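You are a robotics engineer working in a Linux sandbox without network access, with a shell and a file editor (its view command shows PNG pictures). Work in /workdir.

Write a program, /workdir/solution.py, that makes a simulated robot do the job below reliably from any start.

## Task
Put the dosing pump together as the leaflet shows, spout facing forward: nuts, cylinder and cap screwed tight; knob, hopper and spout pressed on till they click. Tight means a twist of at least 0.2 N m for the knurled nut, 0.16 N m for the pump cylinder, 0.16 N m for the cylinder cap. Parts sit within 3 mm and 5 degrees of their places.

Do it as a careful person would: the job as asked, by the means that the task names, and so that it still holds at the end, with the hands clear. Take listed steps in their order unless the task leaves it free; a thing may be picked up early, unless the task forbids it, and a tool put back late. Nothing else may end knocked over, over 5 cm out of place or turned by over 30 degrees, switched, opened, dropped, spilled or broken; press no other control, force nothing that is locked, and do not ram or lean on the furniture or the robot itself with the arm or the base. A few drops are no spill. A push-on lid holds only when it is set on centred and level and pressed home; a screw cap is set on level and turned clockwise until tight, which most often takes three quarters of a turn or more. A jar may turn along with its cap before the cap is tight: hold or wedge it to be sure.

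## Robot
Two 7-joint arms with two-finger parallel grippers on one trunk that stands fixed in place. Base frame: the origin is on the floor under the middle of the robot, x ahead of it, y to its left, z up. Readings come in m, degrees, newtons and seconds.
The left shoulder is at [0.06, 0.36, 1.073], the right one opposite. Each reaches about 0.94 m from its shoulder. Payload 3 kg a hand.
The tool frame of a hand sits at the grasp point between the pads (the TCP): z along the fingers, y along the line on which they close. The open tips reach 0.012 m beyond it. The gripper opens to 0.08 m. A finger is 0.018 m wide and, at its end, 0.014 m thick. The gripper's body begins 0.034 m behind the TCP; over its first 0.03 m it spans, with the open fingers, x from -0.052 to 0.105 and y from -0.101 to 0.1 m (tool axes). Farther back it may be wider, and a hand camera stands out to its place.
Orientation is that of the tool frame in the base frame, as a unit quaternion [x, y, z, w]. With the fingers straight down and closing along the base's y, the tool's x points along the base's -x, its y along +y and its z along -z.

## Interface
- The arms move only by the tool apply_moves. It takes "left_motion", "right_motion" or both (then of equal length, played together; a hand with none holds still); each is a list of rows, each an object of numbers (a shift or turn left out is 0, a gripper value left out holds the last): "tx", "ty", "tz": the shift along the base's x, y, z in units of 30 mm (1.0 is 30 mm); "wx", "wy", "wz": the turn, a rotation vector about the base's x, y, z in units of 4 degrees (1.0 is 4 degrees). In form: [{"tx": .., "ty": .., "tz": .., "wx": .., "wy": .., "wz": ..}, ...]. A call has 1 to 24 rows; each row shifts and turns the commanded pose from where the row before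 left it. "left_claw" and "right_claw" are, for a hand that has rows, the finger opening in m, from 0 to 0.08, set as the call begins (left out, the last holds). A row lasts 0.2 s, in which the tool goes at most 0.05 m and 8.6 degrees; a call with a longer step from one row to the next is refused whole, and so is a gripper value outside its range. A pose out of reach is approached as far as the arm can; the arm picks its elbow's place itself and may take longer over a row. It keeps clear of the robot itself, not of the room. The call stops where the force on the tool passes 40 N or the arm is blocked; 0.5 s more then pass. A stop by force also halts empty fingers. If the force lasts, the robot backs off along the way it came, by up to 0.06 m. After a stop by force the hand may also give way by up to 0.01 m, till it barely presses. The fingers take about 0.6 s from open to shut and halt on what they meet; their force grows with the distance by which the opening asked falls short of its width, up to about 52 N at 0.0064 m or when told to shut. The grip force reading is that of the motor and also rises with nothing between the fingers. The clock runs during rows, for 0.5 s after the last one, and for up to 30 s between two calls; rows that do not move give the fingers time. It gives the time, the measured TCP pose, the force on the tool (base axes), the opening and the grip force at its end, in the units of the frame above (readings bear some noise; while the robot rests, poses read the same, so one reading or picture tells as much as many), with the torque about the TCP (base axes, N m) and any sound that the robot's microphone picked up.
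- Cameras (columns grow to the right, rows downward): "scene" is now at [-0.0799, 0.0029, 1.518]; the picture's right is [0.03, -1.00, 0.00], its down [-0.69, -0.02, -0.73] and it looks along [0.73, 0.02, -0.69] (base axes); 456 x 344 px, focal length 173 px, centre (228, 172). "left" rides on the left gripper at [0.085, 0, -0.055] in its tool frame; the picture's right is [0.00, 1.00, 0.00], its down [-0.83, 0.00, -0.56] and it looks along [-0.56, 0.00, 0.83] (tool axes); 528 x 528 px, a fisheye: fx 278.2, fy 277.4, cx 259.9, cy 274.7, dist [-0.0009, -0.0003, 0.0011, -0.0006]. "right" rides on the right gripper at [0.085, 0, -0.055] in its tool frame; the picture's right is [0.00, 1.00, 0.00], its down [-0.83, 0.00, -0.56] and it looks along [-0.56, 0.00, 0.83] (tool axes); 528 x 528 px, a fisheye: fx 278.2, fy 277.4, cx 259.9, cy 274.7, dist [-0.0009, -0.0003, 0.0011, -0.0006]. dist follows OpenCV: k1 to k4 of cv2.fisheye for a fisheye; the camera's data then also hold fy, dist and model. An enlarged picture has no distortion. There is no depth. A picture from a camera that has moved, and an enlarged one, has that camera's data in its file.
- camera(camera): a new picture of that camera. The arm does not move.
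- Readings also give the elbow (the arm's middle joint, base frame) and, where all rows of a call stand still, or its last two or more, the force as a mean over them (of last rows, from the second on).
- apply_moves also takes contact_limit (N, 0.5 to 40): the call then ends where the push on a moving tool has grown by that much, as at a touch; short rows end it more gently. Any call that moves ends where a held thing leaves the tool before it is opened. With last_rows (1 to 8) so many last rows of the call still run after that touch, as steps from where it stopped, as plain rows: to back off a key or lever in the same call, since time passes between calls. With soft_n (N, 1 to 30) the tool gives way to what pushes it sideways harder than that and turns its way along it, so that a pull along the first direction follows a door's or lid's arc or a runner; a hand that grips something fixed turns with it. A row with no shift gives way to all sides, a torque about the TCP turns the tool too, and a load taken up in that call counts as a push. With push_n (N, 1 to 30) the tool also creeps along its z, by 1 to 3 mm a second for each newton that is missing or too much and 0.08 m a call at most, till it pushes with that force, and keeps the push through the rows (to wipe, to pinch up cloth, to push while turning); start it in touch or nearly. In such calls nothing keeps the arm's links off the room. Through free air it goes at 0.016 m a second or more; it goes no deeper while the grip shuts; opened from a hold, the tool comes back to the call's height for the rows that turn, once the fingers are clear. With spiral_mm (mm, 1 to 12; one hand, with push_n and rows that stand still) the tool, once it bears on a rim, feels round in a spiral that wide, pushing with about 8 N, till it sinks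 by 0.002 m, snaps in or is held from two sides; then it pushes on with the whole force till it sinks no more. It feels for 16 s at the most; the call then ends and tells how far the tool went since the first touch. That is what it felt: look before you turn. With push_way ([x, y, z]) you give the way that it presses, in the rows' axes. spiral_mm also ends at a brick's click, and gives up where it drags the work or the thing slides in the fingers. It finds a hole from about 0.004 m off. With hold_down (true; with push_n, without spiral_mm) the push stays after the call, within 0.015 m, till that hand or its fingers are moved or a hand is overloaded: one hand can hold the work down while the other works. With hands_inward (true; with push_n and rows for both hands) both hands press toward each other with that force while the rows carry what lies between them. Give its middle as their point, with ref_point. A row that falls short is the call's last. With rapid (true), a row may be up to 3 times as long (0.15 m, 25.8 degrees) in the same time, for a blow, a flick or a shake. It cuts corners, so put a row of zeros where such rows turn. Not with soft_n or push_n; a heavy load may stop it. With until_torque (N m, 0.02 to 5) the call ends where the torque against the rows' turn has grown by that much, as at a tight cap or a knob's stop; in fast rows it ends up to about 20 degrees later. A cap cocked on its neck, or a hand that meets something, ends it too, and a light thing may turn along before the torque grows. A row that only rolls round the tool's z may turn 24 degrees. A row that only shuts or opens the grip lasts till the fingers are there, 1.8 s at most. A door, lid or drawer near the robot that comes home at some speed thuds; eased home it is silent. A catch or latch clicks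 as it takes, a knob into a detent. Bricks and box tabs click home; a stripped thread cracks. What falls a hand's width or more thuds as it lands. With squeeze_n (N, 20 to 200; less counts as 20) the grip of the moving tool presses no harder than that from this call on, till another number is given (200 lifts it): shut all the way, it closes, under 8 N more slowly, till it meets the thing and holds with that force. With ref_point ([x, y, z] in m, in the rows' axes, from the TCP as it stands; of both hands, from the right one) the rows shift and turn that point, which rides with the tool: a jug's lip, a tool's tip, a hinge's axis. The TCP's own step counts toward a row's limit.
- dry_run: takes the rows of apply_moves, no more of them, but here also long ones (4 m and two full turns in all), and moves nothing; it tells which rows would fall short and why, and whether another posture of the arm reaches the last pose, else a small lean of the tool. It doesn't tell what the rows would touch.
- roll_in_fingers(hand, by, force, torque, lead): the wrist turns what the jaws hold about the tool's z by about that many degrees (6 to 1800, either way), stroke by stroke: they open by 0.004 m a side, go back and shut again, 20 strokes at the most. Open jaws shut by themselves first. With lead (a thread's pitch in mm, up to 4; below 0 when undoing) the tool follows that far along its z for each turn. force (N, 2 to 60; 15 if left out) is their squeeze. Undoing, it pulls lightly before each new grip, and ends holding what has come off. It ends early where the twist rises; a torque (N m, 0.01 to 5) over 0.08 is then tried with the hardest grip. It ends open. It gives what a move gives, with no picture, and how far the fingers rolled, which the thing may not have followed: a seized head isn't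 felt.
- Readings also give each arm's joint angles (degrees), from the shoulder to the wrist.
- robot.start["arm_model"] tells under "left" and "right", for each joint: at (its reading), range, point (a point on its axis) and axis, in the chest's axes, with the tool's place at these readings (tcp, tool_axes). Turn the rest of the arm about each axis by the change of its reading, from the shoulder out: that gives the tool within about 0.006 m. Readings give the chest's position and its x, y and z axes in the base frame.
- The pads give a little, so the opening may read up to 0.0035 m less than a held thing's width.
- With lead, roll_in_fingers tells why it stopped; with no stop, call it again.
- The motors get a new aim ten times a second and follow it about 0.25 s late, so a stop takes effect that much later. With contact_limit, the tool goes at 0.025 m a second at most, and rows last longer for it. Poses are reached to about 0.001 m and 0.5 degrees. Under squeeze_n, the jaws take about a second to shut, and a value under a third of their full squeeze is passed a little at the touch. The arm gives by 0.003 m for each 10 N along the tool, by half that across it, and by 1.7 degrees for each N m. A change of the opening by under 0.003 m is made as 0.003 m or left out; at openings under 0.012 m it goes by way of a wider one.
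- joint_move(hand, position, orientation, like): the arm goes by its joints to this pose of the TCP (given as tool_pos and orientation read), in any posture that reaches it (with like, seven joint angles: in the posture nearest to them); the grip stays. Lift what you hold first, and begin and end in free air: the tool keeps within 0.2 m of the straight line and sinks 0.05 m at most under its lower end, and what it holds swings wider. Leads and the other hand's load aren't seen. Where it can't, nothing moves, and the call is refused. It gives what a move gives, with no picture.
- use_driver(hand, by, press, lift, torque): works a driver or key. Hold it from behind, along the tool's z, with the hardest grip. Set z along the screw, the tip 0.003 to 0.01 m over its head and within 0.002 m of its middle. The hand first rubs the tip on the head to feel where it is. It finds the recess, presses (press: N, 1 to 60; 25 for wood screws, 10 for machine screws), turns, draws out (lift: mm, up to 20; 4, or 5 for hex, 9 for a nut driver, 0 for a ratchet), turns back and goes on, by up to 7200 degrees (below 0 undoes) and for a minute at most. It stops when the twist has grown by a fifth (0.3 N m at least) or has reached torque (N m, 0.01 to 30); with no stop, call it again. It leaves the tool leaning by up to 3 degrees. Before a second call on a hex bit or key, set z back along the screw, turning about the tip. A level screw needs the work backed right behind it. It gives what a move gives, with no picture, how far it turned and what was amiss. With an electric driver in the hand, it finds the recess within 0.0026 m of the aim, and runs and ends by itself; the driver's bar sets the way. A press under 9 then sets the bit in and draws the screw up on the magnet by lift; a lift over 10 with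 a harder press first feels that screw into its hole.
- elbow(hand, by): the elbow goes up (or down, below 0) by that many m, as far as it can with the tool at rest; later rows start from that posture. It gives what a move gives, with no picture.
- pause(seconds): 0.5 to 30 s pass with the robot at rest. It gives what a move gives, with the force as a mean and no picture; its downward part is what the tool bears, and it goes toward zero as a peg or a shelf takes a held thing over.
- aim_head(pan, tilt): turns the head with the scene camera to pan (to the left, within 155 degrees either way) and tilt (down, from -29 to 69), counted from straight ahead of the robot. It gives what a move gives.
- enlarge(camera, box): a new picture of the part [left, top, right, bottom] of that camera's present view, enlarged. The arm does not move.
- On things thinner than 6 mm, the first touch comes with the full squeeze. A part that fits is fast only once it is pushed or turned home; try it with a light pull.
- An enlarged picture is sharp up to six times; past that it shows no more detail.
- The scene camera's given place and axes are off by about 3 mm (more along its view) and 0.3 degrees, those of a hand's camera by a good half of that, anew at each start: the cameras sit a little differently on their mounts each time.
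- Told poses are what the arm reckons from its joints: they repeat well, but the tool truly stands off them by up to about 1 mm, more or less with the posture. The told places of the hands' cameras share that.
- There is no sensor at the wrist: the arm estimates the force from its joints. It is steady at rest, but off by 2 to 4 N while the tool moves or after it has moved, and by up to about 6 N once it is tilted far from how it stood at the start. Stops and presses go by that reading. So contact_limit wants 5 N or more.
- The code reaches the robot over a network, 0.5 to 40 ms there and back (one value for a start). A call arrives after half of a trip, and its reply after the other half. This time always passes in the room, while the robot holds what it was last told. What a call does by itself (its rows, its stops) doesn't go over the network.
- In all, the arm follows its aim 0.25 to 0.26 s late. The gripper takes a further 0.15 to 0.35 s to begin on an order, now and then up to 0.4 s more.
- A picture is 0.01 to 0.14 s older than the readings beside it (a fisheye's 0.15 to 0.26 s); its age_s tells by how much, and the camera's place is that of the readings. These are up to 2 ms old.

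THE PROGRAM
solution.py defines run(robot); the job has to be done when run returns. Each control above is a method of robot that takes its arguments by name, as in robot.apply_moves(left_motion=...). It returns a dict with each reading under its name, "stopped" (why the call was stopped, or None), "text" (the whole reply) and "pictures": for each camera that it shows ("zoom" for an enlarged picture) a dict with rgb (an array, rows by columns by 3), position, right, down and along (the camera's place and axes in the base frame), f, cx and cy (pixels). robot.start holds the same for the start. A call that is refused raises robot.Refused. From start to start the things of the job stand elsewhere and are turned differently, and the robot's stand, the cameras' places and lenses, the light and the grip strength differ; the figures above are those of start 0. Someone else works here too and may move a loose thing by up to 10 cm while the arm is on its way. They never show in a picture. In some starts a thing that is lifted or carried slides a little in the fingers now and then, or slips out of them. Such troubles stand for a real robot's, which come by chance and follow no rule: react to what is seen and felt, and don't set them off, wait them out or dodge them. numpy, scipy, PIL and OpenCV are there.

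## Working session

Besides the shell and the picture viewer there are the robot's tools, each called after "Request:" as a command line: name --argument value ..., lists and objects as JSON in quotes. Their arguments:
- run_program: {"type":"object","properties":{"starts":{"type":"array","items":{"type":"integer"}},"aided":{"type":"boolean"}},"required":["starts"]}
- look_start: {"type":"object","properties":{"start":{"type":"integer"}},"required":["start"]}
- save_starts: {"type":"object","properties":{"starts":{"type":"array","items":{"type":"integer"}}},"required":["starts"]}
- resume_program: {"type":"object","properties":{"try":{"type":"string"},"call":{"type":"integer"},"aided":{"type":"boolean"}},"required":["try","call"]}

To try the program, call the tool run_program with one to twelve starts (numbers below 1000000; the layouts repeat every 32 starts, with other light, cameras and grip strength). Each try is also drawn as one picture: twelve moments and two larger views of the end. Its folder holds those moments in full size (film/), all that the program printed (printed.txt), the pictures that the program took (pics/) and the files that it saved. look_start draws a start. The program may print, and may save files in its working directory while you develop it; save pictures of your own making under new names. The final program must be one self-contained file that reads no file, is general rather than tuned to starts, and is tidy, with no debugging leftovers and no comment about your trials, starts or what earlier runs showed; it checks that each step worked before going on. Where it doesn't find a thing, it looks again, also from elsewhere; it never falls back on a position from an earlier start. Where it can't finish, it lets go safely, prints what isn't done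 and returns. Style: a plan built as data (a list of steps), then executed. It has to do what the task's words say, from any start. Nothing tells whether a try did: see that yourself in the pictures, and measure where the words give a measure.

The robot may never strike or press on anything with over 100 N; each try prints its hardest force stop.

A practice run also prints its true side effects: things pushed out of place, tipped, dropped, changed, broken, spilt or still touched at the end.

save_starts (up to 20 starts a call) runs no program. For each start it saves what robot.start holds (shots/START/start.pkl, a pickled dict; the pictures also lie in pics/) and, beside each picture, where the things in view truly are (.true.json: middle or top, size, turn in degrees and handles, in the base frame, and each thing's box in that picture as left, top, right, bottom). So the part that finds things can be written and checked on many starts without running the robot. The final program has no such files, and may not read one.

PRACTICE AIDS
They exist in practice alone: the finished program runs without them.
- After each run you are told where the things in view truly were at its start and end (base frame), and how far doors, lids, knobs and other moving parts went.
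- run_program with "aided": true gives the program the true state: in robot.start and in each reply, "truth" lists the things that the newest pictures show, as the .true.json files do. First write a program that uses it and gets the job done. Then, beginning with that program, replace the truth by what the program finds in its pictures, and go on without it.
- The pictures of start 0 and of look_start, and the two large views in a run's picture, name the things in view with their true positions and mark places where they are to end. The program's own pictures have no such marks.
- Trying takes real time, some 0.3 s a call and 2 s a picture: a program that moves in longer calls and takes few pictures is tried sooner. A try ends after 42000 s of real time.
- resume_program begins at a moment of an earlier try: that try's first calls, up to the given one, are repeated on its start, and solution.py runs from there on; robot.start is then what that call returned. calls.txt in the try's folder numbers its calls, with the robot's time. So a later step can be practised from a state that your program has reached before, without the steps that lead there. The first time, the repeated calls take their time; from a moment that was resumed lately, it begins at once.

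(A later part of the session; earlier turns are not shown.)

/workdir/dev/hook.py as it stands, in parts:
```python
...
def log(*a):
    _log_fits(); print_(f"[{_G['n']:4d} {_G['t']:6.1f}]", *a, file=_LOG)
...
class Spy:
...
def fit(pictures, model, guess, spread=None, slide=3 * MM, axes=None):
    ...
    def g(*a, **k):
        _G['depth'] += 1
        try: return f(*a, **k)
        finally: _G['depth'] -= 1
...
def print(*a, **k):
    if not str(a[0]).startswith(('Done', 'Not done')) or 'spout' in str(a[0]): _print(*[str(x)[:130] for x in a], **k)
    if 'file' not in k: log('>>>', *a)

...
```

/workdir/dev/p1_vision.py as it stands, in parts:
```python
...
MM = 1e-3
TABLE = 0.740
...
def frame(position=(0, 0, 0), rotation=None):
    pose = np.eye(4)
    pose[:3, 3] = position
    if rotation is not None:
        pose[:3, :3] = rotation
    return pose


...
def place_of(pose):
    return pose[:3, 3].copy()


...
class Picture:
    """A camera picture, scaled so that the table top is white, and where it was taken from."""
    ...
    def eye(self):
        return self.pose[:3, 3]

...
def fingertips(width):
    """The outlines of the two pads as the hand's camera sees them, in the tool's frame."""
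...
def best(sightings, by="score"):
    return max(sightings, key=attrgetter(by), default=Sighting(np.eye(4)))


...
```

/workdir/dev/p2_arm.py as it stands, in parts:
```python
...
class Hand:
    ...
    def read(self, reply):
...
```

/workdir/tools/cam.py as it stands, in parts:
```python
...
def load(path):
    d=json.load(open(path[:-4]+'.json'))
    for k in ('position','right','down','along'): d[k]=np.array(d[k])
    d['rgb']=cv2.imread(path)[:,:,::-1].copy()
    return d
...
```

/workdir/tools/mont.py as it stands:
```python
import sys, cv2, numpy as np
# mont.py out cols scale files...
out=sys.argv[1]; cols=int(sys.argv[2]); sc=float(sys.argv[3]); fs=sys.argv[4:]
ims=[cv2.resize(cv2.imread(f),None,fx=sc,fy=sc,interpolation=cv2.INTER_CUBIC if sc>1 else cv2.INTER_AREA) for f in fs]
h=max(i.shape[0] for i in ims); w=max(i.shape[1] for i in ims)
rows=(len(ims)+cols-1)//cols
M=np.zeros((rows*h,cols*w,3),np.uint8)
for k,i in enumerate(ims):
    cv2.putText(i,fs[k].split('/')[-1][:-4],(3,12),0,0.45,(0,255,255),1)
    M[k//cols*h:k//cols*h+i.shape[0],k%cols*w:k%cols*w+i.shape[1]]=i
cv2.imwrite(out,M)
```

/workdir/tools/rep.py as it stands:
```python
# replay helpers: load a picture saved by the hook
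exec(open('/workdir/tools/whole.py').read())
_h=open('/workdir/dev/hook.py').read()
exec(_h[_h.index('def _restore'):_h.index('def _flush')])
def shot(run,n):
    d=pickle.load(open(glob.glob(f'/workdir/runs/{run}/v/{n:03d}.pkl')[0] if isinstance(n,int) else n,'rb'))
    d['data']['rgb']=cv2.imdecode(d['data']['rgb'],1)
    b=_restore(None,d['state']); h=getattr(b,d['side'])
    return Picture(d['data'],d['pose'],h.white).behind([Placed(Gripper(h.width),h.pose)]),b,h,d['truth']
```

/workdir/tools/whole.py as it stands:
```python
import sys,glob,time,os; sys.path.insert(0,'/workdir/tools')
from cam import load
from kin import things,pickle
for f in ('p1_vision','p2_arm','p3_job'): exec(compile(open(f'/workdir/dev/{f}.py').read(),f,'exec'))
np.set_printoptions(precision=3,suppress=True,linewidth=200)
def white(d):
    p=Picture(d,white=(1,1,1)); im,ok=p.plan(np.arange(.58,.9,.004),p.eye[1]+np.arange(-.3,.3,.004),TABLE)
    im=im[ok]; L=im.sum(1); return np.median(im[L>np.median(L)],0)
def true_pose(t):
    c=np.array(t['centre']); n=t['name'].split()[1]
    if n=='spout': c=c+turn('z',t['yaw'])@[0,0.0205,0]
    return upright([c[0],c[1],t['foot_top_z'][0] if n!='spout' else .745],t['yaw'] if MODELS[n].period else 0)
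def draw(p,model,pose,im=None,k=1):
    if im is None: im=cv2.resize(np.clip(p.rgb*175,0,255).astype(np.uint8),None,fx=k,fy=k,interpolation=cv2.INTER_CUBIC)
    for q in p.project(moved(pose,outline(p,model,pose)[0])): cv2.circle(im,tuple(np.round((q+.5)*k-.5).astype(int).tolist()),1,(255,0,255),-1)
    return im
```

Request:
run_program --starts '[81,57,33,46,1,27,9,38]' --aided true

```text
start 81: the program ran to its end; ended at 52 s after 27 calls; force stops 0; side effects: none; picture: runs/057_start81/film.png
truly, at the start (base frame, m): pump stand middle [0.681, 0.011, 0.78], turned -27.0 degrees; valve block middle [0.753, 0.433, 0.76], turned -21.0 degrees; pump gasket middle [0.724, 0.357, 0.758], turned -21.0 degrees; valve cover middle [0.696, 0.282, 0.755], turned -21.0 degrees; valve seat middle [0.677, -0.203, 0.757], turned -91.0 degrees; valve ball middle [0.611, -0.202, 0.753], turned -91.0 degrees; valve seat middle [0.676, -0.279, 0.757], turned -91.0 degrees; valve ball middle [0.61, -0.278, 0.753], turned -91.0 degrees; pump piston middle [0.808, -0.281, 0.795], turned -91.0 degrees; knurled nut middle [0.608, -0.354, 0.754], turned -91.0 degrees; knurled nut middle [0.674, -0.355, 0.754], turned -91.0 degrees; pump cylinder middle [0.809, -0.205, 0.783], turned -91.0 degrees; cylinder cap middle [0.743, -0.204, 0.753], turned -91.0 degrees; piston knob middle [0.742, -0.28, 0.756], turned -91.0 degrees; pump hopper middle [0.806, -0.357, 0.791], turned -91.0 degrees; pump spout middle [0.735, -0.371, 0.767], turned -1.0 degrees
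truly, at the end (base frame, m): pump stand middle [0.681, 0.011, 0.78], turned -27.0 degrees; valve block middle [0.753, 0.433, 0.76], turned -21.0 degrees; pump gasket middle [0.724, 0.357, 0.758], turned -21.0 degrees; valve cover middle [0.696, 0.282, 0.755], turned -21.0 degrees; valve seat middle [0.677, -0.203, 0.757], turned -91.0 degrees; valve ball middle [0.611, -0.202, 0.753], turned -91.0 degrees; valve seat middle [0.676, -0.279, 0.757], turned -91.0 degrees; valve ball middle [0.61, -0.278, 0.753], turned -91.0 degrees; pump piston middle [0.808, -0.281, 0.795], turned -91.0 degrees; knurled nut middle [0.608, -0.354, 0.754], turned -91.0 degrees; knurled nut middle [0.674, -0.355, 0.754], turned -91.0 degrees; pump cylinder middle [0.809, -0.205, 0.783], turned -91.0 degrees; cylinder cap middle [0.743, -0.204, 0.753], turned -91.0 degrees; piston knob middle [0.742, -0.28, 0.756], turned -91.0 degrees; pump hopper middle [0.806, -0.357, 0.791], turned -91.0 degrees; pump spout middle [0.735, -0.371, 0.767], turned -1.0 degrees

start 57: the program ran to its end; ended at 54 s after 27 calls; force stops 0; side effects: none; picture: runs/057_start57/film.png
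truly, at the start (base frame, m): pump stand middle [0.76, 0.123, 0.78], turned -148.0 degrees; valve block middle [0.805, 0.507, 0.76], turned 0.0 degrees; pump gasket middle [0.805, 0.426, 0.758], turned 0.0 degrees; valve cover middle [0.805, 0.345, 0.755], turned 0.0 degrees; valve seat middle [0.755, -0.096, 0.757], turned -94.0 degrees; valve ball middle [0.689, -0.092, 0.753], turned -94.0 degrees; valve seat middle [0.749, -0.172, 0.757], turned -94.0 degrees; valve ball middle [0.683, -0.167, 0.753], turned -94.0 degrees; pump piston middle [0.881, -0.182, 0.795], turned -94.0 degrees; knurled nut middle [0.678, -0.243, 0.754], turned -94.0 degrees; knurled nut middle [0.744, -0.248, 0.754], turned -94.0 degrees; pump cylinder middle [0.886, -0.106, 0.783], turned -94.0 degrees; cylinder cap middle [0.821, -0.101, 0.753], turned -94.0 degrees; piston knob middle [0.815, -0.177, 0.756], turned -94.0 degrees; pump hopper middle [0.875, -0.258, 0.791], turned -94.0 degrees; pump spout middle [0.803, -0.267, 0.767], turned -4.0 degrees
truly, at the end (base frame, m): pump stand middle [0.76, 0.123, 0.78], turned -148.0 degrees; valve block middle [0.805, 0.507, 0.76], turned 0.0 degrees; pump gasket middle [0.805, 0.426, 0.758], turned 0.0 degrees; valve cover middle [0.805, 0.345, 0.755], turned 0.0 degrees; valve seat middle [0.755, -0.096, 0.757], turned -94.0 degrees; valve ball middle [0.689, -0.092, 0.753], turned -94.0 degrees; valve seat middle [0.749, -0.172, 0.757], turned -94.0 degrees; valve ball middle [0.683, -0.167, 0.753], turned -94.0 degrees; pump piston middle [0.881, -0.182, 0.795], turned -94.0 degrees; knurled nut middle [0.678, -0.243, 0.754], turned -94.0 degrees; knurled nut middle [0.744, -0.248, 0.754], turned -94.0 degrees; pump cylinder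 middle [0.886, -0.106, 0.783], turned -94.0 degrees; cylinder cap middle [0.821, -0.101, 0.753], turned -94.0 degrees; piston knob middle [0.815, -0.177, 0.756], turned -94.0 degrees; pump hopper middle [0.875, -0.258, 0.791], turned -94.0 degrees; pump spout middle [0.803, -0.267, 0.767], turned -4.0 degrees

start 33: the program ran to its end; ended at 54 s after 27 calls; force stops 0; side effects: none; picture: runs/057_start33/film.png
truly, at the start (base frame, m): pump stand middle [0.776, 0.034, 0.78], turned 71.0 degrees; valve block middle [0.809, 0.417, 0.76], turned -13.0 degrees; pump gasket middle [0.792, 0.338, 0.758], turned -13.0 degrees; valve cover middle [0.774, 0.259, 0.755], turned -13.0 degrees; valve seat middle [0.772, -0.203, 0.757], turned -92.0 degrees; valve ball middle [0.706, -0.201, 0.753], turned -92.0 degrees; valve seat middle [0.77, -0.279, 0.757], turned -92.0 degrees; valve ball middle [0.704, -0.277, 0.753], turned -92.0 degrees; pump piston middle [0.902, -0.284, 0.795], turned -92.0 degrees; knurled nut middle [0.701, -0.353, 0.754], turned -92.0 degrees; knurled nut middle [0.767, -0.355, 0.754], turned -92.0 degrees; pump cylinder middle [0.904, -0.208, 0.783], turned -92.0 degrees; cylinder cap middle [0.838, -0.205, 0.753], turned -92.0 degrees; piston knob middle [0.836, -0.281, 0.756], turned -92.0 degrees; pump hopper middle [0.899, -0.36, 0.791], turned -92.0 degrees; pump spout middle [0.828, -0.372, 0.767], turned -2.0 degrees
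truly, at the end (base frame, m): pump stand middle [0.776, 0.034, 0.78], turned 71.0 degrees; valve block middle [0.809, 0.417, 0.76], turned -13.0 degrees; pump gasket middle [0.792, 0.338, 0.758], turned -13.0 degrees; valve cover middle [0.774, 0.259, 0.755], turned -13.0 degrees; valve seat middle [0.772, -0.203, 0.757], turned -92.0 degrees; valve ball middle [0.706, -0.201, 0.753], turned -92.0 degrees; valve seat middle [0.77, -0.279, 0.757], turned -92.0 degrees; valve ball middle [0.704, -0.277, 0.753], turned -92.0 degrees; pump piston middle [0.902, -0.284, 0.795], turned -92.0 degrees; knurled nut middle [0.701, -0.353, 0.754], turned -92.0 degrees; knurled nut middle [0.767, -0.355, 0.754], turned -92.0 degrees; pump cylinder middle [0.904, -0.208, 0.783], turned -92.0 degrees; cylinder cap middle [0.838, -0.205, 0.753], turned -92.0 degrees; piston knob middle [0.836, -0.281, 0.756], turned -92.0 degrees; pump hopper middle [0.899, -0.36, 0.791], turned -92.0 degrees; pump spout middle [0.828, -0.372, 0.767], turned -2.0 degrees

start 46: the program ran to its end; ended at 54 s after 27 calls; force stops 0; side effects: none; picture: runs/057_start46/film.png
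truly, at the start (base frame, m): pump stand middle [0.765, 0.162, 0.78], turned -173.0 degrees; valve block middle [0.748, 0.511, 0.76], turned -16.0 degrees; pump gasket middle [0.725, 0.433, 0.758], turned -16.0 degrees; valve cover middle [0.702, 0.355, 0.755], turned -16.0 degrees; valve seat middle [0.695, -0.139, 0.757], turned -80.0 degrees; valve ball middle [0.63, -0.151, 0.753], turned -80.0 degrees; valve seat middle [0.708, -0.214, 0.757], turned -80.0 degrees; valve ball middle [0.644, -0.226, 0.753], turned -80.0 degrees; pump piston middle [0.838, -0.19, 0.795], turned -80.0 degrees; knurled nut middle [0.657, -0.301, 0.754], turned -80.0 degrees; knurled nut middle [0.722, -0.289, 0.754], turned -80.0 degrees; pump cylinder middle [0.825, -0.115, 0.783], turned -80.0 degrees; cylinder cap middle [0.76, -0.127, 0.753], turned -80.0 degrees; piston knob middle [0.773, -0.202, 0.756], turned -80.0 degrees; pump hopper middle [0.852, -0.265, 0.791], turned -80.0 degrees; pump spout middle [0.785, -0.292, 0.767], turned 10.0 degrees
truly, at the end (base frame, m): pump stand middle [0.765, 0.162, 0.78], turned -173.0 degrees; valve block middle [0.748, 0.511, 0.76], turned -16.0 degrees; pump gasket middle [0.725, 0.433, 0.758], turned -16.0 degrees; valve cover middle [0.702, 0.355, 0.755], turned -16.0 degrees; valve seat middle [0.695, -0.139, 0.757], turned -80.0 degrees; valve ball middle [0.63, -0.151, 0.753], turned -80.0 degrees; valve seat middle [0.708, -0.214, 0.757], turned -80.0 degrees; valve ball middle [0.644, -0.226, 0.753], turned -80.0 degrees; pump piston middle [0.838, -0.19, 0.795], turned -80.0 degrees; knurled nut middle [0.657, -0.301, 0.754], turned -80.0 degrees; knurled nut middle [0.722, -0.289, 0.754], turned -80.0 degrees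; pump cylinder middle [0.825, -0.115, 0.783], turned -80.0 degrees; cylinder cap middle [0.76, -0.127, 0.753], turned -80.0 degrees; piston knob middle [0.773, -0.202, 0.756], turned -80.0 degrees; pump hopper middle [0.852, -0.265, 0.791], turned -80.0 degrees; pump spout middle [0.785, -0.292, 0.767], turned 10.0 degrees

start 1: the program ran to its end; ended at 56 s after 27 calls; force stops 0; side effects: none; picture: runs/057_start1/film.png
truly, at the start (base frame, m): pump stand middle [0.776, 0.034, 0.78], turned 71.0 degrees; valve block middle [0.81, 0.416, 0.76], turned -13.0 degrees; pump gasket middle [0.792, 0.337, 0.758], turned -13.0 degrees; valve cover middle [0.774, 0.258, 0.755], turned -13.0 degrees; valve seat middle [0.772, -0.204, 0.757], turned -92.0 degrees; valve ball middle [0.706, -0.201, 0.753], turned -92.0 degrees; valve seat middle [0.77, -0.28, 0.757], turned -92.0 degrees; valve ball middle [0.704, -0.277, 0.753], turned -92.0 degrees; pump piston middle [0.901, -0.284, 0.795], turned -92.0 degrees; knurled nut middle [0.701, -0.353, 0.754], turned -92.0 degrees; knurled nut middle [0.767, -0.356, 0.754], turned -92.0 degrees; pump cylinder middle [0.904, -0.208, 0.783], turned -92.0 degrees; cylinder cap middle [0.838, -0.206, 0.753], turned -92.0 degrees; piston knob middle [0.836, -0.282, 0.756], turned -92.0 degrees; pump hopper middle [0.899, -0.36, 0.791], turned -92.0 degrees; pump spout middle [0.828, -0.372, 0.767], turned -2.0 degrees
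truly, at the end (base frame, m): pump stand middle [0.776, 0.034, 0.78], turned 71.0 degrees; valve block middle [0.81, 0.416, 0.76], turned -13.0 degrees; pump gasket middle [0.792, 0.337, 0.758], turned -13.0 degrees; valve cover middle [0.774, 0.258, 0.755], turned -13.0 degrees; valve seat middle [0.772, -0.204, 0.757], turned -92.0 degrees; valve ball middle [0.706, -0.201, 0.753], turned -92.0 degrees; valve seat middle [0.77, -0.28, 0.757], turned -92.0 degrees; valve ball middle [0.704, -0.277, 0.753], turned -92.0 degrees; pump piston middle [0.901, -0.284, 0.795], turned -92.0 degrees; knurled nut middle [0.701, -0.353, 0.754], turned -92.0 degrees; knurled nut middle [0.767, -0.356, 0.754], turned -92.0 degrees; pump cylinder middle [0.904, -0.208, 0.783], turned -92.0 degrees; cylinder cap middle [0.838, -0.206, 0.753], turned -92.0 degrees; piston knob middle [0.836, -0.282, 0.756], turned -92.0 degrees; pump hopper middle [0.899, -0.36, 0.791], turned -92.0 degrees; pump spout middle [0.828, -0.372, 0.767], turned -2.0 degrees

start 27: the program ran to its end; ended at 54 s after 27 calls; force stops 0; side effects: none; picture: runs/057_start27/film.png
truly, at the start (base frame, m): pump stand middle [0.728, 0.08, 0.78], turned -145.0 degrees; valve block middle [0.71, 0.447, 0.76], turned 12.0 degrees; pump gasket middle [0.728, 0.368, 0.758], turned 12.0 degrees; valve cover middle [0.745, 0.289, 0.755], turned 12.0 degrees; valve seat middle [0.739, -0.197, 0.757], turned -106.0 degrees; valve ball middle [0.676, -0.178, 0.753], turned -106.0 degrees; valve seat middle [0.718, -0.27, 0.757], turned -106.0 degrees; valve ball middle [0.655, -0.252, 0.753], turned -106.0 degrees; pump piston middle [0.845, -0.306, 0.795], turned -106.0 degrees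; knurled nut middle [0.634, -0.325, 0.754], turned -106.0 degrees; knurled nut middle [0.697, -0.343, 0.754], turned -106.0 degrees; pump cylinder middle [0.866, -0.233, 0.783], turned -106.0 degrees; cylinder cap middle [0.803, -0.215, 0.753], turned -106.0 degrees; piston knob middle [0.782, -0.288, 0.756], turned -106.0 degrees; pump hopper middle [0.824, -0.379, 0.791], turned -106.0 degrees; pump spout middle [0.752, -0.374, 0.767], turned -16.0 degrees
truly, at the end (base frame, m): pump stand middle [0.728, 0.08, 0.78], turned -145.0 degrees; valve block middle [0.71, 0.447, 0.76], turned 12.0 degrees; pump gasket middle [0.728, 0.368, 0.758], turned 12.0 degrees; valve cover middle [0.745, 0.289, 0.755], turned 12.0 degrees; valve seat middle [0.739, -0.197, 0.757], turned -106.0 degrees; valve ball middle [0.676, -0.178, 0.753], turned -106.0 degrees; valve seat middle [0.718, -0.27, 0.757], turned -106.0 degrees; valve ball middle [0.655, -0.252, 0.753], turned -106.0 degrees; pump piston middle [0.845, -0.306, 0.795], turned -106.0 degrees; knurled nut middle [0.634, -0.325, 0.754], turned -106.0 degrees; knurled nut middle [0.697, -0.343, 0.754], turned -106.0 degrees; pump cylinder middle [0.866, -0.233, 0.783], turned -106.0 degrees; cylinder cap middle [0.803, -0.215, 0.753], turned -106.0 degrees; piston knob middle [0.782, -0.288, 0.756], turned -106.0 degrees; pump hopper middle [0.824, -0.379, 0.791], turned -106.0 degrees; pump spout middle [0.752, -0.374, 0.767], turned -16.0 degrees

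start 9: the program ran to its end; ended at 56 s after 27 calls; force stops 0; side effects: none; picture: runs/057_start9/film.png
truly, at the start (base frame, m): pump stand middle [0.768, 0.025, 0.78], turned -6.0 degrees; valve block middle [0.684, 0.417, 0.76], turned 26.0 degrees; pump gasket middle [0.72, 0.345, 0.758], turned 26.0 degrees; valve cover middle [0.756, 0.272, 0.755], turned 26.0 degrees; valve seat middle [0.698, -0.208, 0.757], turned -84.0 degrees; valve ball middle [0.633, -0.215, 0.753], turned -84.0 degrees; valve seat middle [0.707, -0.284, 0.757], turned -84.0 degrees; valve ball middle [0.641, -0.291, 0.753], turned -84.0 degrees; pump piston middle [0.838, -0.269, 0.795], turned -84.0 degrees; knurled nut middle [0.65, -0.367, 0.754], turned -84.0 degrees; knurled nut middle [0.715, -0.359, 0.754], turned -84.0 degrees; pump cylinder middle [0.83, -0.194, 0.783], turned -84.0 degrees; cylinder cap middle [0.764, -0.201, 0.753], turned -84.0 degrees; piston knob middle [0.772, -0.276, 0.756], turned -84.0 degrees; pump hopper middle [0.846, -0.345, 0.791], turned -84.0 degrees; pump spout middle [0.778, -0.367, 0.767], turned 6.0 degrees
truly, at the end (base frame, m): pump stand middle [0.768, 0.025, 0.78], turned -6.0 degrees; valve block middle [0.684, 0.417, 0.76], turned 26.0 degrees; pump gasket middle [0.72, 0.345, 0.758], turned 26.0 degrees; valve cover middle [0.756, 0.272, 0.755], turned 26.0 degrees; valve seat middle [0.698, -0.208, 0.757], turned -84.0 degrees; valve ball middle [0.633, -0.215, 0.753], turned -84.0 degrees; valve seat middle [0.707, -0.284, 0.757], turned -84.0 degrees; valve ball middle [0.641, -0.291, 0.753], turned -84.0 degrees; pump piston middle [0.838, -0.269, 0.795], turned -84.0 degrees; knurled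 nut middle [0.65, -0.367, 0.754], turned -84.0 degrees; knurled nut middle [0.715, -0.359, 0.754], turned -84.0 degrees; pump cylinder middle [0.83, -0.194, 0.783], turned -84.0 degrees; cylinder cap middle [0.764, -0.201, 0.753], turned -84.0 degrees; piston knob middle [0.772, -0.276, 0.756], turned -84.0 degrees; pump hopper middle [0.846, -0.345, 0.791], turned -84.0 degrees; pump spout middle [0.778, -0.367, 0.767], turned 6.0 degrees

start 38: the program ran to its end; ended at 54 s after 27 calls; force stops 0; side effects: none; picture: runs/057_start38/film.png
truly, at the start (base frame, m): pump stand middle [0.781, 0.16, 0.78], turned 173.0 degrees; valve block middle [0.716, 0.477, 0.76], turned -4.0 degrees; pump gasket middle [0.71, 0.396, 0.758], turned -4.0 degrees; valve cover middle [0.704, 0.316, 0.755], turned -4.0 degrees; valve seat middle [0.676, -0.122, 0.757], turned -88.0 degrees; valve ball middle [0.61, -0.124, 0.753], turned -88.0 degrees; valve seat middle [0.679, -0.198, 0.757], turned -88.0 degrees; valve ball middle [0.613, -0.2, 0.753], turned -88.0 degrees; pump piston middle [0.811, -0.194, 0.795], turned -88.0 degrees; knurled nut middle [0.615, -0.276, 0.754], turned -88.0 degrees; knurled nut middle [0.681, -0.274, 0.754], turned -88.0 degrees; pump cylinder middle [0.808, -0.118, 0.783], turned -88.0 degrees; cylinder cap middle [0.742, -0.12, 0.753], turned -88.0 degrees; piston knob middle [0.745, -0.196, 0.756], turned -88.0 degrees; pump hopper middle [0.813, -0.27, 0.791], turned -88.0 degrees; pump spout middle [0.742, -0.287, 0.767], turned 2.0 degrees
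truly, at the end (base frame, m): pump stand middle [0.781, 0.16, 0.78], turned 173.0 degrees; valve block middle [0.716, 0.477, 0.76], turned -4.0 degrees; pump gasket middle [0.71, 0.396, 0.758], turned -4.0 degrees; valve cover middle [0.704, 0.316, 0.755], turned -4.0 degrees; valve seat middle [0.676, -0.122, 0.757], turned -88.0 degrees; valve ball middle [0.61, -0.124, 0.753], turned -88.0 degrees; valve seat middle [0.679, -0.198, 0.757], turned -88.0 degrees; valve ball middle [0.613, -0.2, 0.753], turned -88.0 degrees; pump piston middle [0.811, -0.194, 0.795], turned -88.0 degrees; knurled nut middle [0.615, -0.276, 0.754], turned -88.0 degrees; knurled nut middle [0.681, -0.274, 0.754], turned -88.0 degrees; pump cylinder middle [0.808, -0.118, 0.783], turned -88.0 degrees; cylinder cap middle [0.742, -0.12, 0.753], turned -88.0 degrees; piston knob middle [0.745, -0.196, 0.756], turned -88.0 degrees; pump hopper middle [0.813, -0.27, 0.791], turned -88.0 degrees; pump spout middle [0.742, -0.287, 0.767], turned 2.0 degrees
```

```bash
cd /workdir; ls dev | head -30 | tr '\n' ' '; for f in p1_vision p2_arm p3_job; do cp dev/$f.py bak/${f%%_*}_057.py; done; cat > tools/t_cal3.py <<'EOF'
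exec(open('/workdir/tools/rep.py').read())
import re,sys
for run in sorted(glob.glob(f'/workdir/runs/{sys.argv[1]}_start*')):
    name=run.split('/')[-1]; L=open(run+'/log.txt').read()
    for side in ('right','left'):
        ns=[int(n) for n in re.findall(rf'picture (\d+) {side} closeup',L)[:3]]
        ps=[]
        for n in ns:
            p,b,h,t=shot(name,n); p.pose,p.screens=h.camera,[]; ps.append(p)
        M=fingertips(h.width); out=''
        for sel in ([ps[0]],[ps[1]],[ps[2]],ps):
            fits=[fit(sel,M,frame(d*h.camera[:3,2]),[3*MM]*3+[0.15]*3,slide=7*MM) for d in np.arange(-10,11,2)*MM]
            s=best(fits); other=max([f.score for f in fits if np.linalg.norm(place_of(f.pose)-place_of(s.pose))>1*MM],default=0)
            out+=f" | {s.support:.2f} {s.colour:.2f} o{other:.2f} {np.round(place_of(s.pose)/MM,1).tolist()}"
        print(name[4:],side[0],out,flush=True)
EOF
python3 tools/t_cal3.py 057
```

```text
base.py e1.py e2.py e3.py e4.py e5.py e6.py hook.py hook_skip.py p1_old.py p1_vision.py p2_arm.py p2_old.py p3_job.py x0.py x1.py x10.py x11.py x12.py x13.py x14.py x15.py x16.py x17.py x18.py x19.py x2.py x20.py x21.py x22.py start1 r  | 0.92 1.00 o0.52 [3.4, -2.0, -3.9] | 0.85 1.00 o0.65 [3.4, -1.9, -3.9] | 0.76 1.00 o0.56 [3.4, -2.0, -3.9] | 0.84 1.00 o0.40 [3.4, -2.0, -3.9]
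start1 l  | 0.76 1.00 o0.60 [1.6, -1.4, -4.4] | 0.85 0.98 o0.54 [1.6, -1.3, -4.2] | 0.89 0.99 o0.58 [1.6, -1.3, -4.2] | 0.83 0.99 o0.47 [1.5, -1.3, -4.3]
start27 r  | 0.83 1.00 o0.78 [3.5, -0.4, -2.5] | 0.76 1.00 o0.62 [3.4, -0.4, -2.5] | 0.71 1.00 o0.58 [3.4, -0.4, -2.5] | 0.77 1.00 o0.55 [3.5, -0.4, -2.5]
start27 l  | 0.76 1.00 o0.56 [-1.4, -3.6, -0.5] | 0.94 1.00 o0.58 [-1.5, -3.6, -0.2] | 0.89 1.00 o0.75 [-1.4, -3.6, -0.3] | 0.84 1.00 o0.52 [-1.5, -3.6, -0.3]
start33 r  | 0.85 1.00 o0.77 [1.9, 0.8, 0.4] | 0.73 1.00 o0.56 [1.8, 0.8, 0.4] | 0.73 1.00 o0.56 [1.9, 0.8, 0.4] | 0.77 1.00 o0.56 [1.9, 0.8, 0.5]
start33 l  | 0.68 1.00 o0.53 [0.8, 0.0, -0.3] | 0.79 0.84 o0.66 [0.9, 0.0, -0.4] | 0.88 0.69 o0.68 [0.9, 0.1, -0.3] | 0.78 0.84 o0.65 [0.8, 0.0, -0.4]
start38 r  | 0.94 1.00 o0.80 [0.7, -0.6, 1.2] | 0.82 1.00 o0.56 [0.6, -0.5, 1.3] | 0.72 1.00 o0.55 [0.6, -0.5, 1.1] | 0.82 1.00 o0.65 [0.6, -0.6, 1.2]
start38 l  | 0.71 1.00 o0.56 [-0.8, 0.1, -0.2] | 0.92 1.00 o0.46 [-0.8, 0.1, 0.1] | 0.89 1.00 o0.77 [-0.8, 0.2, -0.0] | 0.83 1.00 o0.70 [-0.9, 0.1, -0.1]
start46 r  | 0.89 1.00 o0.78 [2.4, -2.2, -3.1] | 0.77 1.00 o0.62 [2.3, -2.2, -3.1] | 0.70 1.00 o0.53 [2.4, -2.2, -3.2] | 0.78 1.00 o0.50 [2.4, -2.2, -3.1]
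start46 l  | 0.67 1.00 o0.55 [3.3, 1.0, -3.0] | 0.82 0.98 o0.53 [3.4, 1.1, -2.9] | 0.94 0.88 o0.49 [3.4, 1.1, -2.9] | 0.82 0.96 o0.46 [3.3, 1.0, -3.0]
start57 r  | 0.97 1.00 o0.52 [0.7, 0.8, 0.9] | 0.80 1.00 o0.66 [0.7, 0.9, 1.0] | 0.78 1.00 o0.58 [0.7, 0.9, 0.9] | 0.85 1.00 o0.48 [0.7, 0.8, 0.9]
start57 l  | 0.65 1.00 o0.54 [0.4, 0.9, -0.1] | 0.89 1.00 o0.80 [0.3, 0.9, -0.0] | 0.69 1.00 o0.62 [0.4, 1.0, -0.1] | 0.74 1.00 o0.63 [0.4, 0.9, -0.1]
start81 r  | 0.83 1.00 o0.78 [2.3, 0.1, -0.9] | 0.83 1.00 o0.72 [2.2, 0.2, -0.8] | 0.71 1.00 o0.54 [2.3, 0.1, -0.9] | 0.79 1.00 o0.55 [2.3, 0.1, -0.9]
start81 l  | 0.72 1.00 o0.56 [1.4, -1.4, -3.7] | 0.81 0.89 o0.63 [1.4, -1.4, -3.5] | 0.95 0.85 o0.49 [1.5, -1.4, -3.5] | 0.83 0.91 o0.42 [1.4, -1.4, -3.6]
start9 r  | 0.85 1.00 o0.79 [2.2, -1.6, -0.5] | 0.79 1.00 o0.66 [2.1, -1.5, -0.5] | 0.67 1.00 o0.58 [2.1, -1.5, -0.4] | 0.78 1.00 o0.52 [2.2, -1.5, -0.5]
start9 l  | 0.68 1.00 o0.54 [1.3, -0.7, 0.9] | 0.88 1.00 o0.77 [1.3, -0.7, 1.1] | 0.83 1.00 o0.70 [1.3, -0.7, 1.1] | 0.80 1.00 o0.50 [1.3, -0.8, 0.9]
```

```bash
cd /workdir; cat > /tmp/a.py <<'EOF'
exec(open('/workdir/tools/rep.py').read())
import re
for run in ('056_start81','057_start81','056_start80','056_start86'):
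    L=open(f'/workdir/runs/{run}/log.txt').read()
    for n,kind in re.findall(r'picture (\d+) left (\w+)',L)[:9]:
        d=pickle.load(open(f'/workdir/runs/{run}/v/{int(n):03d}.pkl','rb')); im=cv2.imdecode(d['data']['rgb'],1)
        p,b,h,t=shot(run,int(n))
        p=Picture(dict(d['data'],rgb=im),d['pose'],np.ones(3))
        plan,shown=p.plan(np.arange(0.58,0.9,4*MM),p.eye[1]+np.arange(-0.3,0.3,4*MM),TABLE)
        br=plan[shown].sum(1)
        print(run,n,kind,'white',np.round(h.white),'here',np.round(np.median(plan[shown][br>np.median(br)],0)) if shown.sum()>50 else None,'mean',im.mean().round())
EOF
python3 /tmp/a.py; python3 tools/mont.py /tmp/m.png 3 0.9 runs/056_start81/v/009.jpg runs/057_start81/v/013.jpg runs/056_start81/v/010.jpg
```

```text
056_start81 8 view white [1. 1. 1.] here [193. 185. 176.] mean 151.0
056_start81 9 closeup white [193. 185. 176.] here [248. 238. 226.] mean 219.0
056_start81 10 view white [193. 185. 176.] here [208. 199. 189.] mean 161.0
056_start81 11 view white [193. 185. 176.] here [205. 196. 186.] mean 159.0
056_start81 12 view white [193. 185. 176.] here [205. 196. 184.] mean 157.0
056_start81 13 closeup white [193. 185. 176.] here [253. 247. 235.] mean 184.0
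056_start81 14 closeup white [193. 185. 176.] here [243. 227. 211.] mean 184.0
056_start81 15 closeup white [193. 185. 176.] here [253. 245. 229.] mean 170.0
056_start81 16 closeup white [193. 185. 176.] here [247. 235. 220.] mean 200.0
057_start81 10 view white [1. 1. 1.] here [208. 199. 189.] mean 161.0
057_start81 11 closeup white [208. 199. 189.] here [204. 193. 183.] mean 177.0
057_start81 12 closeup white [208. 199. 189.] here [213. 204. 193.] mean 205.0
057_start81 13 closeup white [208. 199. 189.] here [214. 203. 192.] mean 201.0
057_start81 14 view white [208. 199. 189.] here [198. 190. 180.] mean 155.0
057_start81 15 view white [208. 199. 189.] here [219. 210. 199.] mean 168.0
057_start81 16 view white [208. 199. 189.] here [199. 190. 179.] mean 152.0
056_start80 8 view white [1. 1. 1.] here [193. 193. 189.] mean 142.0
056_start80 9 closeup white [193. 193. 189.] here [178. 178. 174.] mean 175.0
056_start80 10 view white [193. 193. 189.] here [195. 195. 191.] mean 144.0
056_start80 11 view white [193. 193. 189.] here [190. 190. 186.] mean 140.0
056_start80 12 view white [193. 193. 189.] here [174. 173. 169.] mean 131.0
056_start80 13 closeup white [193. 193. 189.] here [175. 176. 172.] mean 140.0
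056_start80 14 view white [193. 193. 189.] here [182. 182. 178.] mean 142.0
056_start80 15 closeup white [193. 193. 189.] here [160. 160. 155.] mean 133.0
056_start80 16 view white [193. 193. 189.] here [184. 184. 179.] mean 137.0
056_start86 8 view white [1. 1. 1.] here [167. 157. 143.] mean 127.0
056_start86 9 closeup white [167. 157. 143.] here [179. 168. 151.] mean 162.0
056_start86 10 view white [167. 157. 143.] here [164. 154. 140.] mean 124.0
056_start86 11 view white [167. 157. 143.] here [190. 179. 162.] mean 144.0
056_start86 12 view white [167. 157. 143.] here [190. 179. 161.] mean 139.0
056_start86 13 closeup white [167. 157. 143.] here [166. 156. 140.] mean 130.0
056_start86 14 view white [167. 157. 143.] here [202. 190. 171.] mean 135.0
056_start86 15 closeup white [167. 157. 143.] here [217. 205. 186.] mean 150.0
056_start86 16 closeup white [167. 157. 143.] here [204. 189. 168.] mean 151.0
```

View /tmp/m.png

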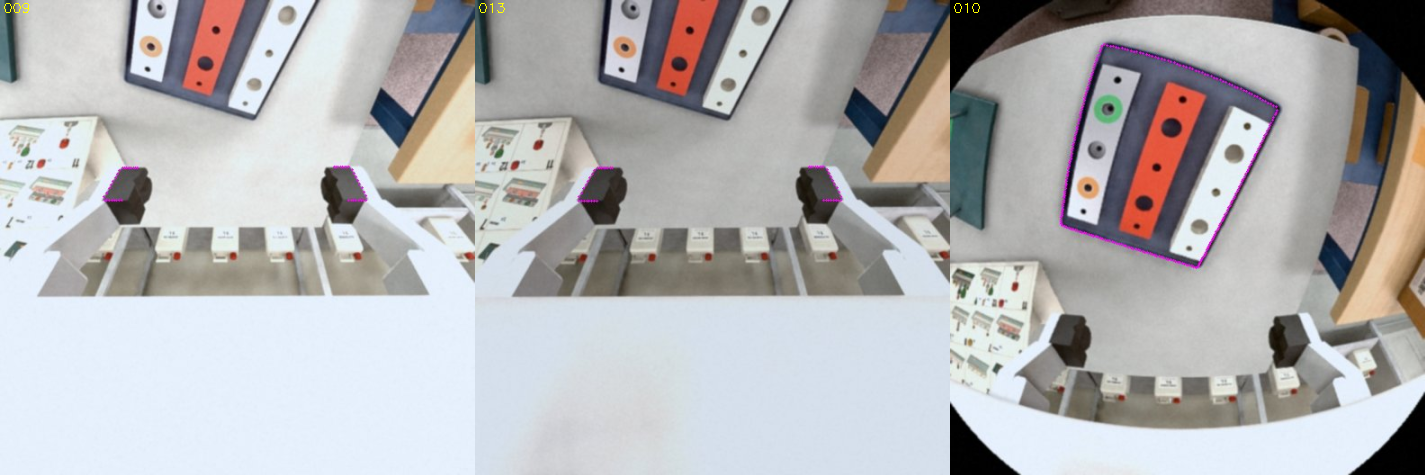

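```bash
cd /workdir; cat > /tmp/a.py <<'EOF'
exec(open('/workdir/tools/rep.py').read())
import re
R=[]
for run in sorted(glob.glob('/workdir/runs/04[1-8]_start*')+glob.glob('/workdir/runs/056_start*')):
    if not os.path.exists(run+'/log.txt'): continue
    L=open(run+'/log.txt').read()
    if 'step 0' not in L[:200]: continue
    ns=re.findall(r'picture (\d+) left (\w+)',L)[:4]
    if [k for _,k in ns]!=['view','closeup','view','view']: continue
    vals=[]
    for n,kind in ns:
        d=pickle.load(open(f'{run}/v/{int(n):03d}.pkl','rb')); im=cv2.imdecode(d['data']['rgb'],1)
        p=Picture(dict(d['data'],rgb=im),d['pose'],np.ones(3))
        plan,shown=p.plan(np.arange(0.75,0.93,4*MM),p.eye[1]+np.arange(-0.2,0.2,4*MM),TABLE)
        br=plan[shown].sum(1); vals.append(np.median(plan[shown][br>np.median(br)],0))
    R.append(vals)
R=np.array(R); g=np.log(R.sum(-1)); 
print(len(R),'white range',R[:,0].min(0),R[:,0].max(0))
for a,b in ((1,0),(2,0),(3,2),(1,2)):
    d=g[:,a]-g[:,b]; print(a,b,'mean %.3f sd %.3f min %.2f max %.2f'%(d.mean(),d.std(),d.min(),d.max()))
c=np.log(R[...,0]/R[...,2]); print('cast sd between pictures',(c[:,2]-c[:,0]).std())
print(np.round(np.sort(g[:,3]-g[:,2]),2))
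EOF
python3 /tmp/a.py
```

```text
59 white range [153.913 150.468 138.977] [254.783 254.776 254.76 ]
1 0 mean 0.029 sd 0.074 min -0.11 max 0.22
2 0 mean -0.001 sd 0.056 min -0.14 max 0.08
3 2 mean 0.004 sd 0.063 min -0.11 max 0.14
1 2 mean 0.030 sd 0.081 min -0.12 max 0.19
cast sd between pictures 0.001380471
[-0.11 -0.11 -0.11 -0.1  -0.1  -0.09 -0.07 -0.07 -0.07 -0.06 -0.05 -0.04 -0.04 -0.04 -0.04 -0.04 -0.04 -0.03 -0.03 -0.03 -0.02 -0.02 -0.02 -0.02 -0.01 -0.01 -0.01 -0.01 -0.   -0.    0.    0.    0.01
  0.01  0.01  0.01  0.02  0.03  0.03  0.03  0.04  0.04  0.05  0.06  0.06  0.07  0.07  0.08  0.08  0.08  0.08  0.08  0.08  0.08  0.09  0.09  0.1   0.13  0.14]
```

Request:
save_starts --starts '[200,201,202,203,204,205,206,207,208,209,210,211,212,213,214,215,216,217,218,219]'

```text
shots/200: start.pkl, pics/000_scene.true.json, pics/000_right.true.json, pics/000_left.true.json
shots/201: start.pkl, pics/000_scene.true.json, pics/000_right.true.json, pics/000_left.true.json
shots/202: start.pkl, pics/000_scene.true.json, pics/000_right.true.json, pics/000_left.true.json
shots/203: start.pkl, pics/000_scene.true.json, pics/000_right.true.json, pics/000_left.true.json
shots/204: start.pkl, pics/000_scene.true.json, pics/000_right.true.json, pics/000_left.true.json
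shots/205: start.pkl, pics/000_scene.true.json, pics/000_right.true.json, pics/000_left.true.json
shots/206: start.pkl, pics/000_scene.true.json, pics/000_right.true.json, pics/000_left.true.json
shots/207: start.pkl, pics/000_scene.true.json, pics/000_right.true.json, pics/000_left.true.json
shots/208: start.pkl, pics/000_scene.true.json, pics/000_right.true.json, pics/000_left.true.json
shots/209: start.pkl, pics/000_scene.true.json, pics/000_right.true.json, pics/000_left.true.json
shots/210: start.pkl, pics/000_scene.true.json, pics/000_right.true.json, pics/000_left.true.json
shots/211: start.pkl, pics/000_scene.true.json, pics/000_right.true.json, pics/000_left.true.json
shots/212: start.pkl, pics/000_scene.true.json, pics/000_right.true.json, pics/000_left.true.json
shots/213: start.pkl, pics/000_scene.true.json, pics/000_right.true.json, pics/000_left.true.json
shots/214: start.pkl, pics/000_scene.true.json, pics/000_right.true.json, pics/000_left.true.json
shots/215: start.pkl, pics/000_scene.true.json, pics/000_right.true.json, pics/000_left.true.json
shots/216: start.pkl, pics/000_scene.true.json, pics/000_right.true.json, pics/000_left.true.json
shots/217: start.pkl, pics/000_scene.true.json, pics/000_right.true.json, pics/000_left.true.json
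shots/218: start.pkl, pics/000_scene.true.json, pics/000_right.true.json, pics/000_left.true.json
shots/219: start.pkl, pics/000_scene.true.json, pics/000_right.true.json, pics/000_left.true.json
```

```bash
cd /workdir; cat > /tmp/a.py <<'EOF'
exec(open('/workdir/tools/rep.py').read())
seen={}
for f in sorted(glob.glob('/workdir/runs/0[345]*_start*/s02.pkl')):
    s=pickle.load(open(f,'rb')); k=int(f.split('start')[1].split('/')[0])
    seen[k]=np.array([h['white'] for h in s['hands']])
for name,key in (('bright',lambda w:-w.mean(1).max()),('dark',lambda w:w.mean(1).min()),('warm',lambda w:-(w[:,0]/w[:,2]).max()),('cold',lambda w:(w[:,0]/w[:,2]).min())):
    print(name,[(k,np.round(seen[k]).astype(int).tolist()) for k in sorted(seen,key=lambda k:key(seen[k]))[:4]])
print(len(seen))
EOF
python3 /tmp/a.py; ls shots/200 shots/200/pics
```

```text
bright [(83, [[255, 255, 255], [144, 134, 122]]), (47, [[212, 188, 172], [255, 254, 253]]), (72, [[203, 200, 190], [247, 233, 218]]), (32, [[221, 230, 239], [222, 228, 233]])]
dark [(11, [[173, 156, 149], [132, 121, 114]]), (1, [[187, 168, 152], [143, 130, 115]]), (83, [[255, 255, 255], [144, 134, 122]]), (53, [[197, 183, 173], [152, 136, 125]])]
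warm [(30, [[215, 188, 170], [173, 159, 146]]), (1, [[187, 168, 152], [143, 130, 115]]), (17, [[204, 192, 181], [194, 173, 156]]), (46, [[172, 158, 140], [161, 159, 146]])]
cold [(62, [[155, 175, 182], [150, 150, 143]]), (32, [[221, 230, 239], [222, 228, 233]]), (110, [[196, 201, 210], [216, 217, 222]]), (84, [[180, 180, 176], [171, 178, 180]])]
75
shots/200:
pics
start.pkl

shots/200/pics:
000_left.json
000_left.png
000_left.true.json
000_right.json
000_right.png
000_right.true.json
000_scene.json
000_scene.png
000_scene.true.json
```

Request:
save_starts --starts '[220,221,222,223,224,225,226,227,228,229,230,231,232,233,234,235,236,237,238,239]'

```text
shots/220: start.pkl, pics/000_scene.true.json, pics/000_right.true.json, pics/000_left.true.json
shots/221: start.pkl, pics/000_scene.true.json, pics/000_right.true.json, pics/000_left.true.json
shots/222: start.pkl, pics/000_scene.true.json, pics/000_right.true.json, pics/000_left.true.json
shots/223: start.pkl, pics/000_scene.true.json, pics/000_right.true.json, pics/000_left.true.json
shots/224: start.pkl, pics/000_scene.true.json, pics/000_right.true.json, pics/000_left.true.json
shots/225: start.pkl, pics/000_scene.true.json, pics/000_right.true.json, pics/000_left.true.json
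shots/226: start.pkl, pics/000_scene.true.json, pics/000_right.true.json, pics/000_left.true.json
shots/227: start.pkl, pics/000_scene.true.json, pics/000_right.true.json, pics/000_left.true.json
shots/228: start.pkl, pics/000_scene.true.json, pics/000_right.true.json, pics/000_left.true.json
shots/229: start.pkl, pics/000_scene.true.json, pics/000_right.true.json, pics/000_left.true.json
shots/230: start.pkl, pics/000_scene.true.json, pics/000_right.true.json, pics/000_left.true.json
shots/231: start.pkl, pics/000_scene.true.json, pics/000_right.true.json, pics/000_left.true.json
shots/232: start.pkl, pics/000_scene.true.json, pics/000_right.true.json, pics/000_left.true.json
shots/233: start.pkl, pics/000_scene.true.json, pics/000_right.true.json, pics/000_left.true.json
shots/234: start.pkl, pics/000_scene.true.json, pics/000_right.true.json, pics/000_left.true.json
shots/235: start.pkl, pics/000_scene.true.json, pics/000_right.true.json, pics/000_left.true.json
shots/236: start.pkl, pics/000_scene.true.json, pics/000_right.true.json, pics/000_left.true.json
shots/237: start.pkl, pics/000_scene.true.json, pics/000_right.true.json, pics/000_left.true.json
shots/238: start.pkl, pics/000_scene.true.json, pics/000_right.true.json, pics/000_left.true.json
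shots/239: start.pkl, pics/000_scene.true.json, pics/000_right.true.json, pics/000_left.true.json
```

Request:
save_starts --starts '[240,241,242,243,244,245,246,247,248,249,250,251,252,253,254,255,256,257,258,259]'

```text
shots/240: start.pkl, pics/000_scene.true.json, pics/000_right.true.json, pics/000_left.true.json
shots/241: start.pkl, pics/000_scene.true.json, pics/000_right.true.json, pics/000_left.true.json
shots/242: start.pkl, pics/000_scene.true.json, pics/000_right.true.json, pics/000_left.true.json
shots/243: start.pkl, pics/000_scene.true.json, pics/000_right.true.json, pics/000_left.true.json
shots/244: start.pkl, pics/000_scene.true.json, pics/000_right.true.json, pics/000_left.true.json
shots/245: start.pkl, pics/000_scene.true.json, pics/000_right.true.json, pics/000_left.true.json
shots/246: start.pkl, pics/000_scene.true.json, pics/000_right.true.json, pics/000_left.true.json
shots/247: start.pkl, pics/000_scene.true.json, pics/000_right.true.json, pics/000_left.true.json
shots/248: start.pkl, pics/000_scene.true.json, pics/000_right.true.json, pics/000_left.true.json
shots/249: start.pkl, pics/000_scene.true.json, pics/000_right.true.json, pics/000_left.true.json
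shots/250: start.pkl, pics/000_scene.true.json, pics/000_right.true.json, pics/000_left.true.json
shots/251: start.pkl, pics/000_scene.true.json, pics/000_right.true.json, pics/000_left.true.json
shots/252: start.pkl, pics/000_scene.true.json, pics/000_right.true.json, pics/000_left.true.json
shots/253: start.pkl, pics/000_scene.true.json, pics/000_right.true.json, pics/000_left.true.json
shots/254: start.pkl, pics/000_scene.true.json, pics/000_right.true.json, pics/000_left.true.json
shots/255: start.pkl, pics/000_scene.true.json, pics/000_right.true.json, pics/000_left.true.json
shots/256: start.pkl, pics/000_scene.true.json, pics/000_right.true.json, pics/000_left.true.json
shots/257: start.pkl, pics/000_scene.true.json, pics/000_right.true.json, pics/000_left.true.json
shots/258: start.pkl, pics/000_scene.true.json, pics/000_right.true.json, pics/000_left.true.json
shots/259: start.pkl, pics/000_scene.true.json, pics/000_right.true.json, pics/000_left.true.json
```

Request:
save_starts --starts '[260,261,262,263,264,265,266,267,268,269,270,271,272,273,274,275,276,277,278,279]'

```text
shots/260: start.pkl, pics/000_scene.true.json, pics/000_right.true.json, pics/000_left.true.json
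shots/261: start.pkl, pics/000_scene.true.json, pics/000_right.true.json, pics/000_left.true.json
shots/262: start.pkl, pics/000_scene.true.json, pics/000_right.true.json, pics/000_left.true.json
shots/263: start.pkl, pics/000_scene.true.json, pics/000_right.true.json, pics/000_left.true.json
shots/264: start.pkl, pics/000_scene.true.json, pics/000_right.true.json, pics/000_left.true.json
shots/265: start.pkl, pics/000_scene.true.json, pics/000_right.true.json, pics/000_left.true.json
shots/266: start.pkl, pics/000_scene.true.json, pics/000_right.true.json, pics/000_left.true.json
shots/267: start.pkl, pics/000_scene.true.json, pics/000_right.true.json, pics/000_left.true.json
shots/268: start.pkl, pics/000_scene.true.json, pics/000_right.true.json, pics/000_left.true.json
shots/269: start.pkl, pics/000_scene.true.json, pics/000_right.true.json, pics/000_left.true.json
shots/270: start.pkl, pics/000_scene.true.json, pics/000_right.true.json, pics/000_left.true.json
shots/271: start.pkl, pics/000_scene.true.json, pics/000_right.true.json, pics/000_left.true.json
shots/272: start.pkl, pics/000_scene.true.json, pics/000_right.true.json, pics/000_left.true.json
shots/273: start.pkl, pics/000_scene.true.json, pics/000_right.true.json, pics/000_left.true.json
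shots/274: start.pkl, pics/000_scene.true.json, pics/000_right.true.json, pics/000_left.true.json
shots/275: start.pkl, pics/000_scene.true.json, pics/000_right.true.json, pics/000_left.true.json
shots/276: start.pkl, pics/000_scene.true.json, pics/000_right.true.json, pics/000_left.true.json
shots/277: start.pkl, pics/000_scene.true.json, pics/000_right.true.json, pics/000_left.true.json
shots/278: start.pkl, pics/000_scene.true.json, pics/000_right.true.json, pics/000_left.true.json
shots/279: start.pkl, pics/000_scene.true.json, pics/000_right.true.json, pics/000_left.true.json
```

Request:
save_starts --starts '[280,281,282,283,284,285,286,287,288,289,290,291,292,293,294,295,296,297,298,299]'

```text
shots/280: start.pkl, pics/000_scene.true.json, pics/000_right.true.json, pics/000_left.true.json
shots/281: start.pkl, pics/000_scene.true.json, pics/000_right.true.json, pics/000_left.true.json
shots/282: start.pkl, pics/000_scene.true.json, pics/000_right.true.json, pics/000_left.true.json
shots/283: start.pkl, pics/000_scene.true.json, pics/000_right.true.json, pics/000_left.true.json
shots/284: start.pkl, pics/000_scene.true.json, pics/000_right.true.json, pics/000_left.true.json
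shots/285: start.pkl, pics/000_scene.true.json, pics/000_right.true.json, pics/000_left.true.json
shots/286: start.pkl, pics/000_scene.true.json, pics/000_right.true.json, pics/000_left.true.json
shots/287: start.pkl, pics/000_scene.true.json, pics/000_right.true.json, pics/000_left.true.json
shots/288: start.pkl, pics/000_scene.true.json, pics/000_right.true.json, pics/000_left.true.json
shots/289: start.pkl, pics/000_scene.true.json, pics/000_right.true.json, pics/000_left.true.json
shots/290: start.pkl, pics/000_scene.true.json, pics/000_right.true.json, pics/000_left.true.json
shots/291: start.pkl, pics/000_scene.true.json, pics/000_right.true.json, pics/000_left.true.json
shots/292: start.pkl, pics/000_scene.true.json, pics/000_right.true.json, pics/000_left.true.json
shots/293: start.pkl, pics/000_scene.true.json, pics/000_right.true.json, pics/000_left.true.json
shots/294: start.pkl, pics/000_scene.true.json, pics/000_right.true.json, pics/000_left.true.json
shots/295: start.pkl, pics/000_scene.true.json, pics/000_right.true.json, pics/000_left.true.json
shots/296: start.pkl, pics/000_scene.true.json, pics/000_right.true.json, pics/000_left.true.json
shots/297: start.pkl, pics/000_scene.true.json, pics/000_right.true.json, pics/000_left.true.json
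shots/298: start.pkl, pics/000_scene.true.json, pics/000_right.true.json, pics/000_left.true.json
shots/299: start.pkl, pics/000_scene.true.json, pics/000_right.true.json, pics/000_left.true.json
```

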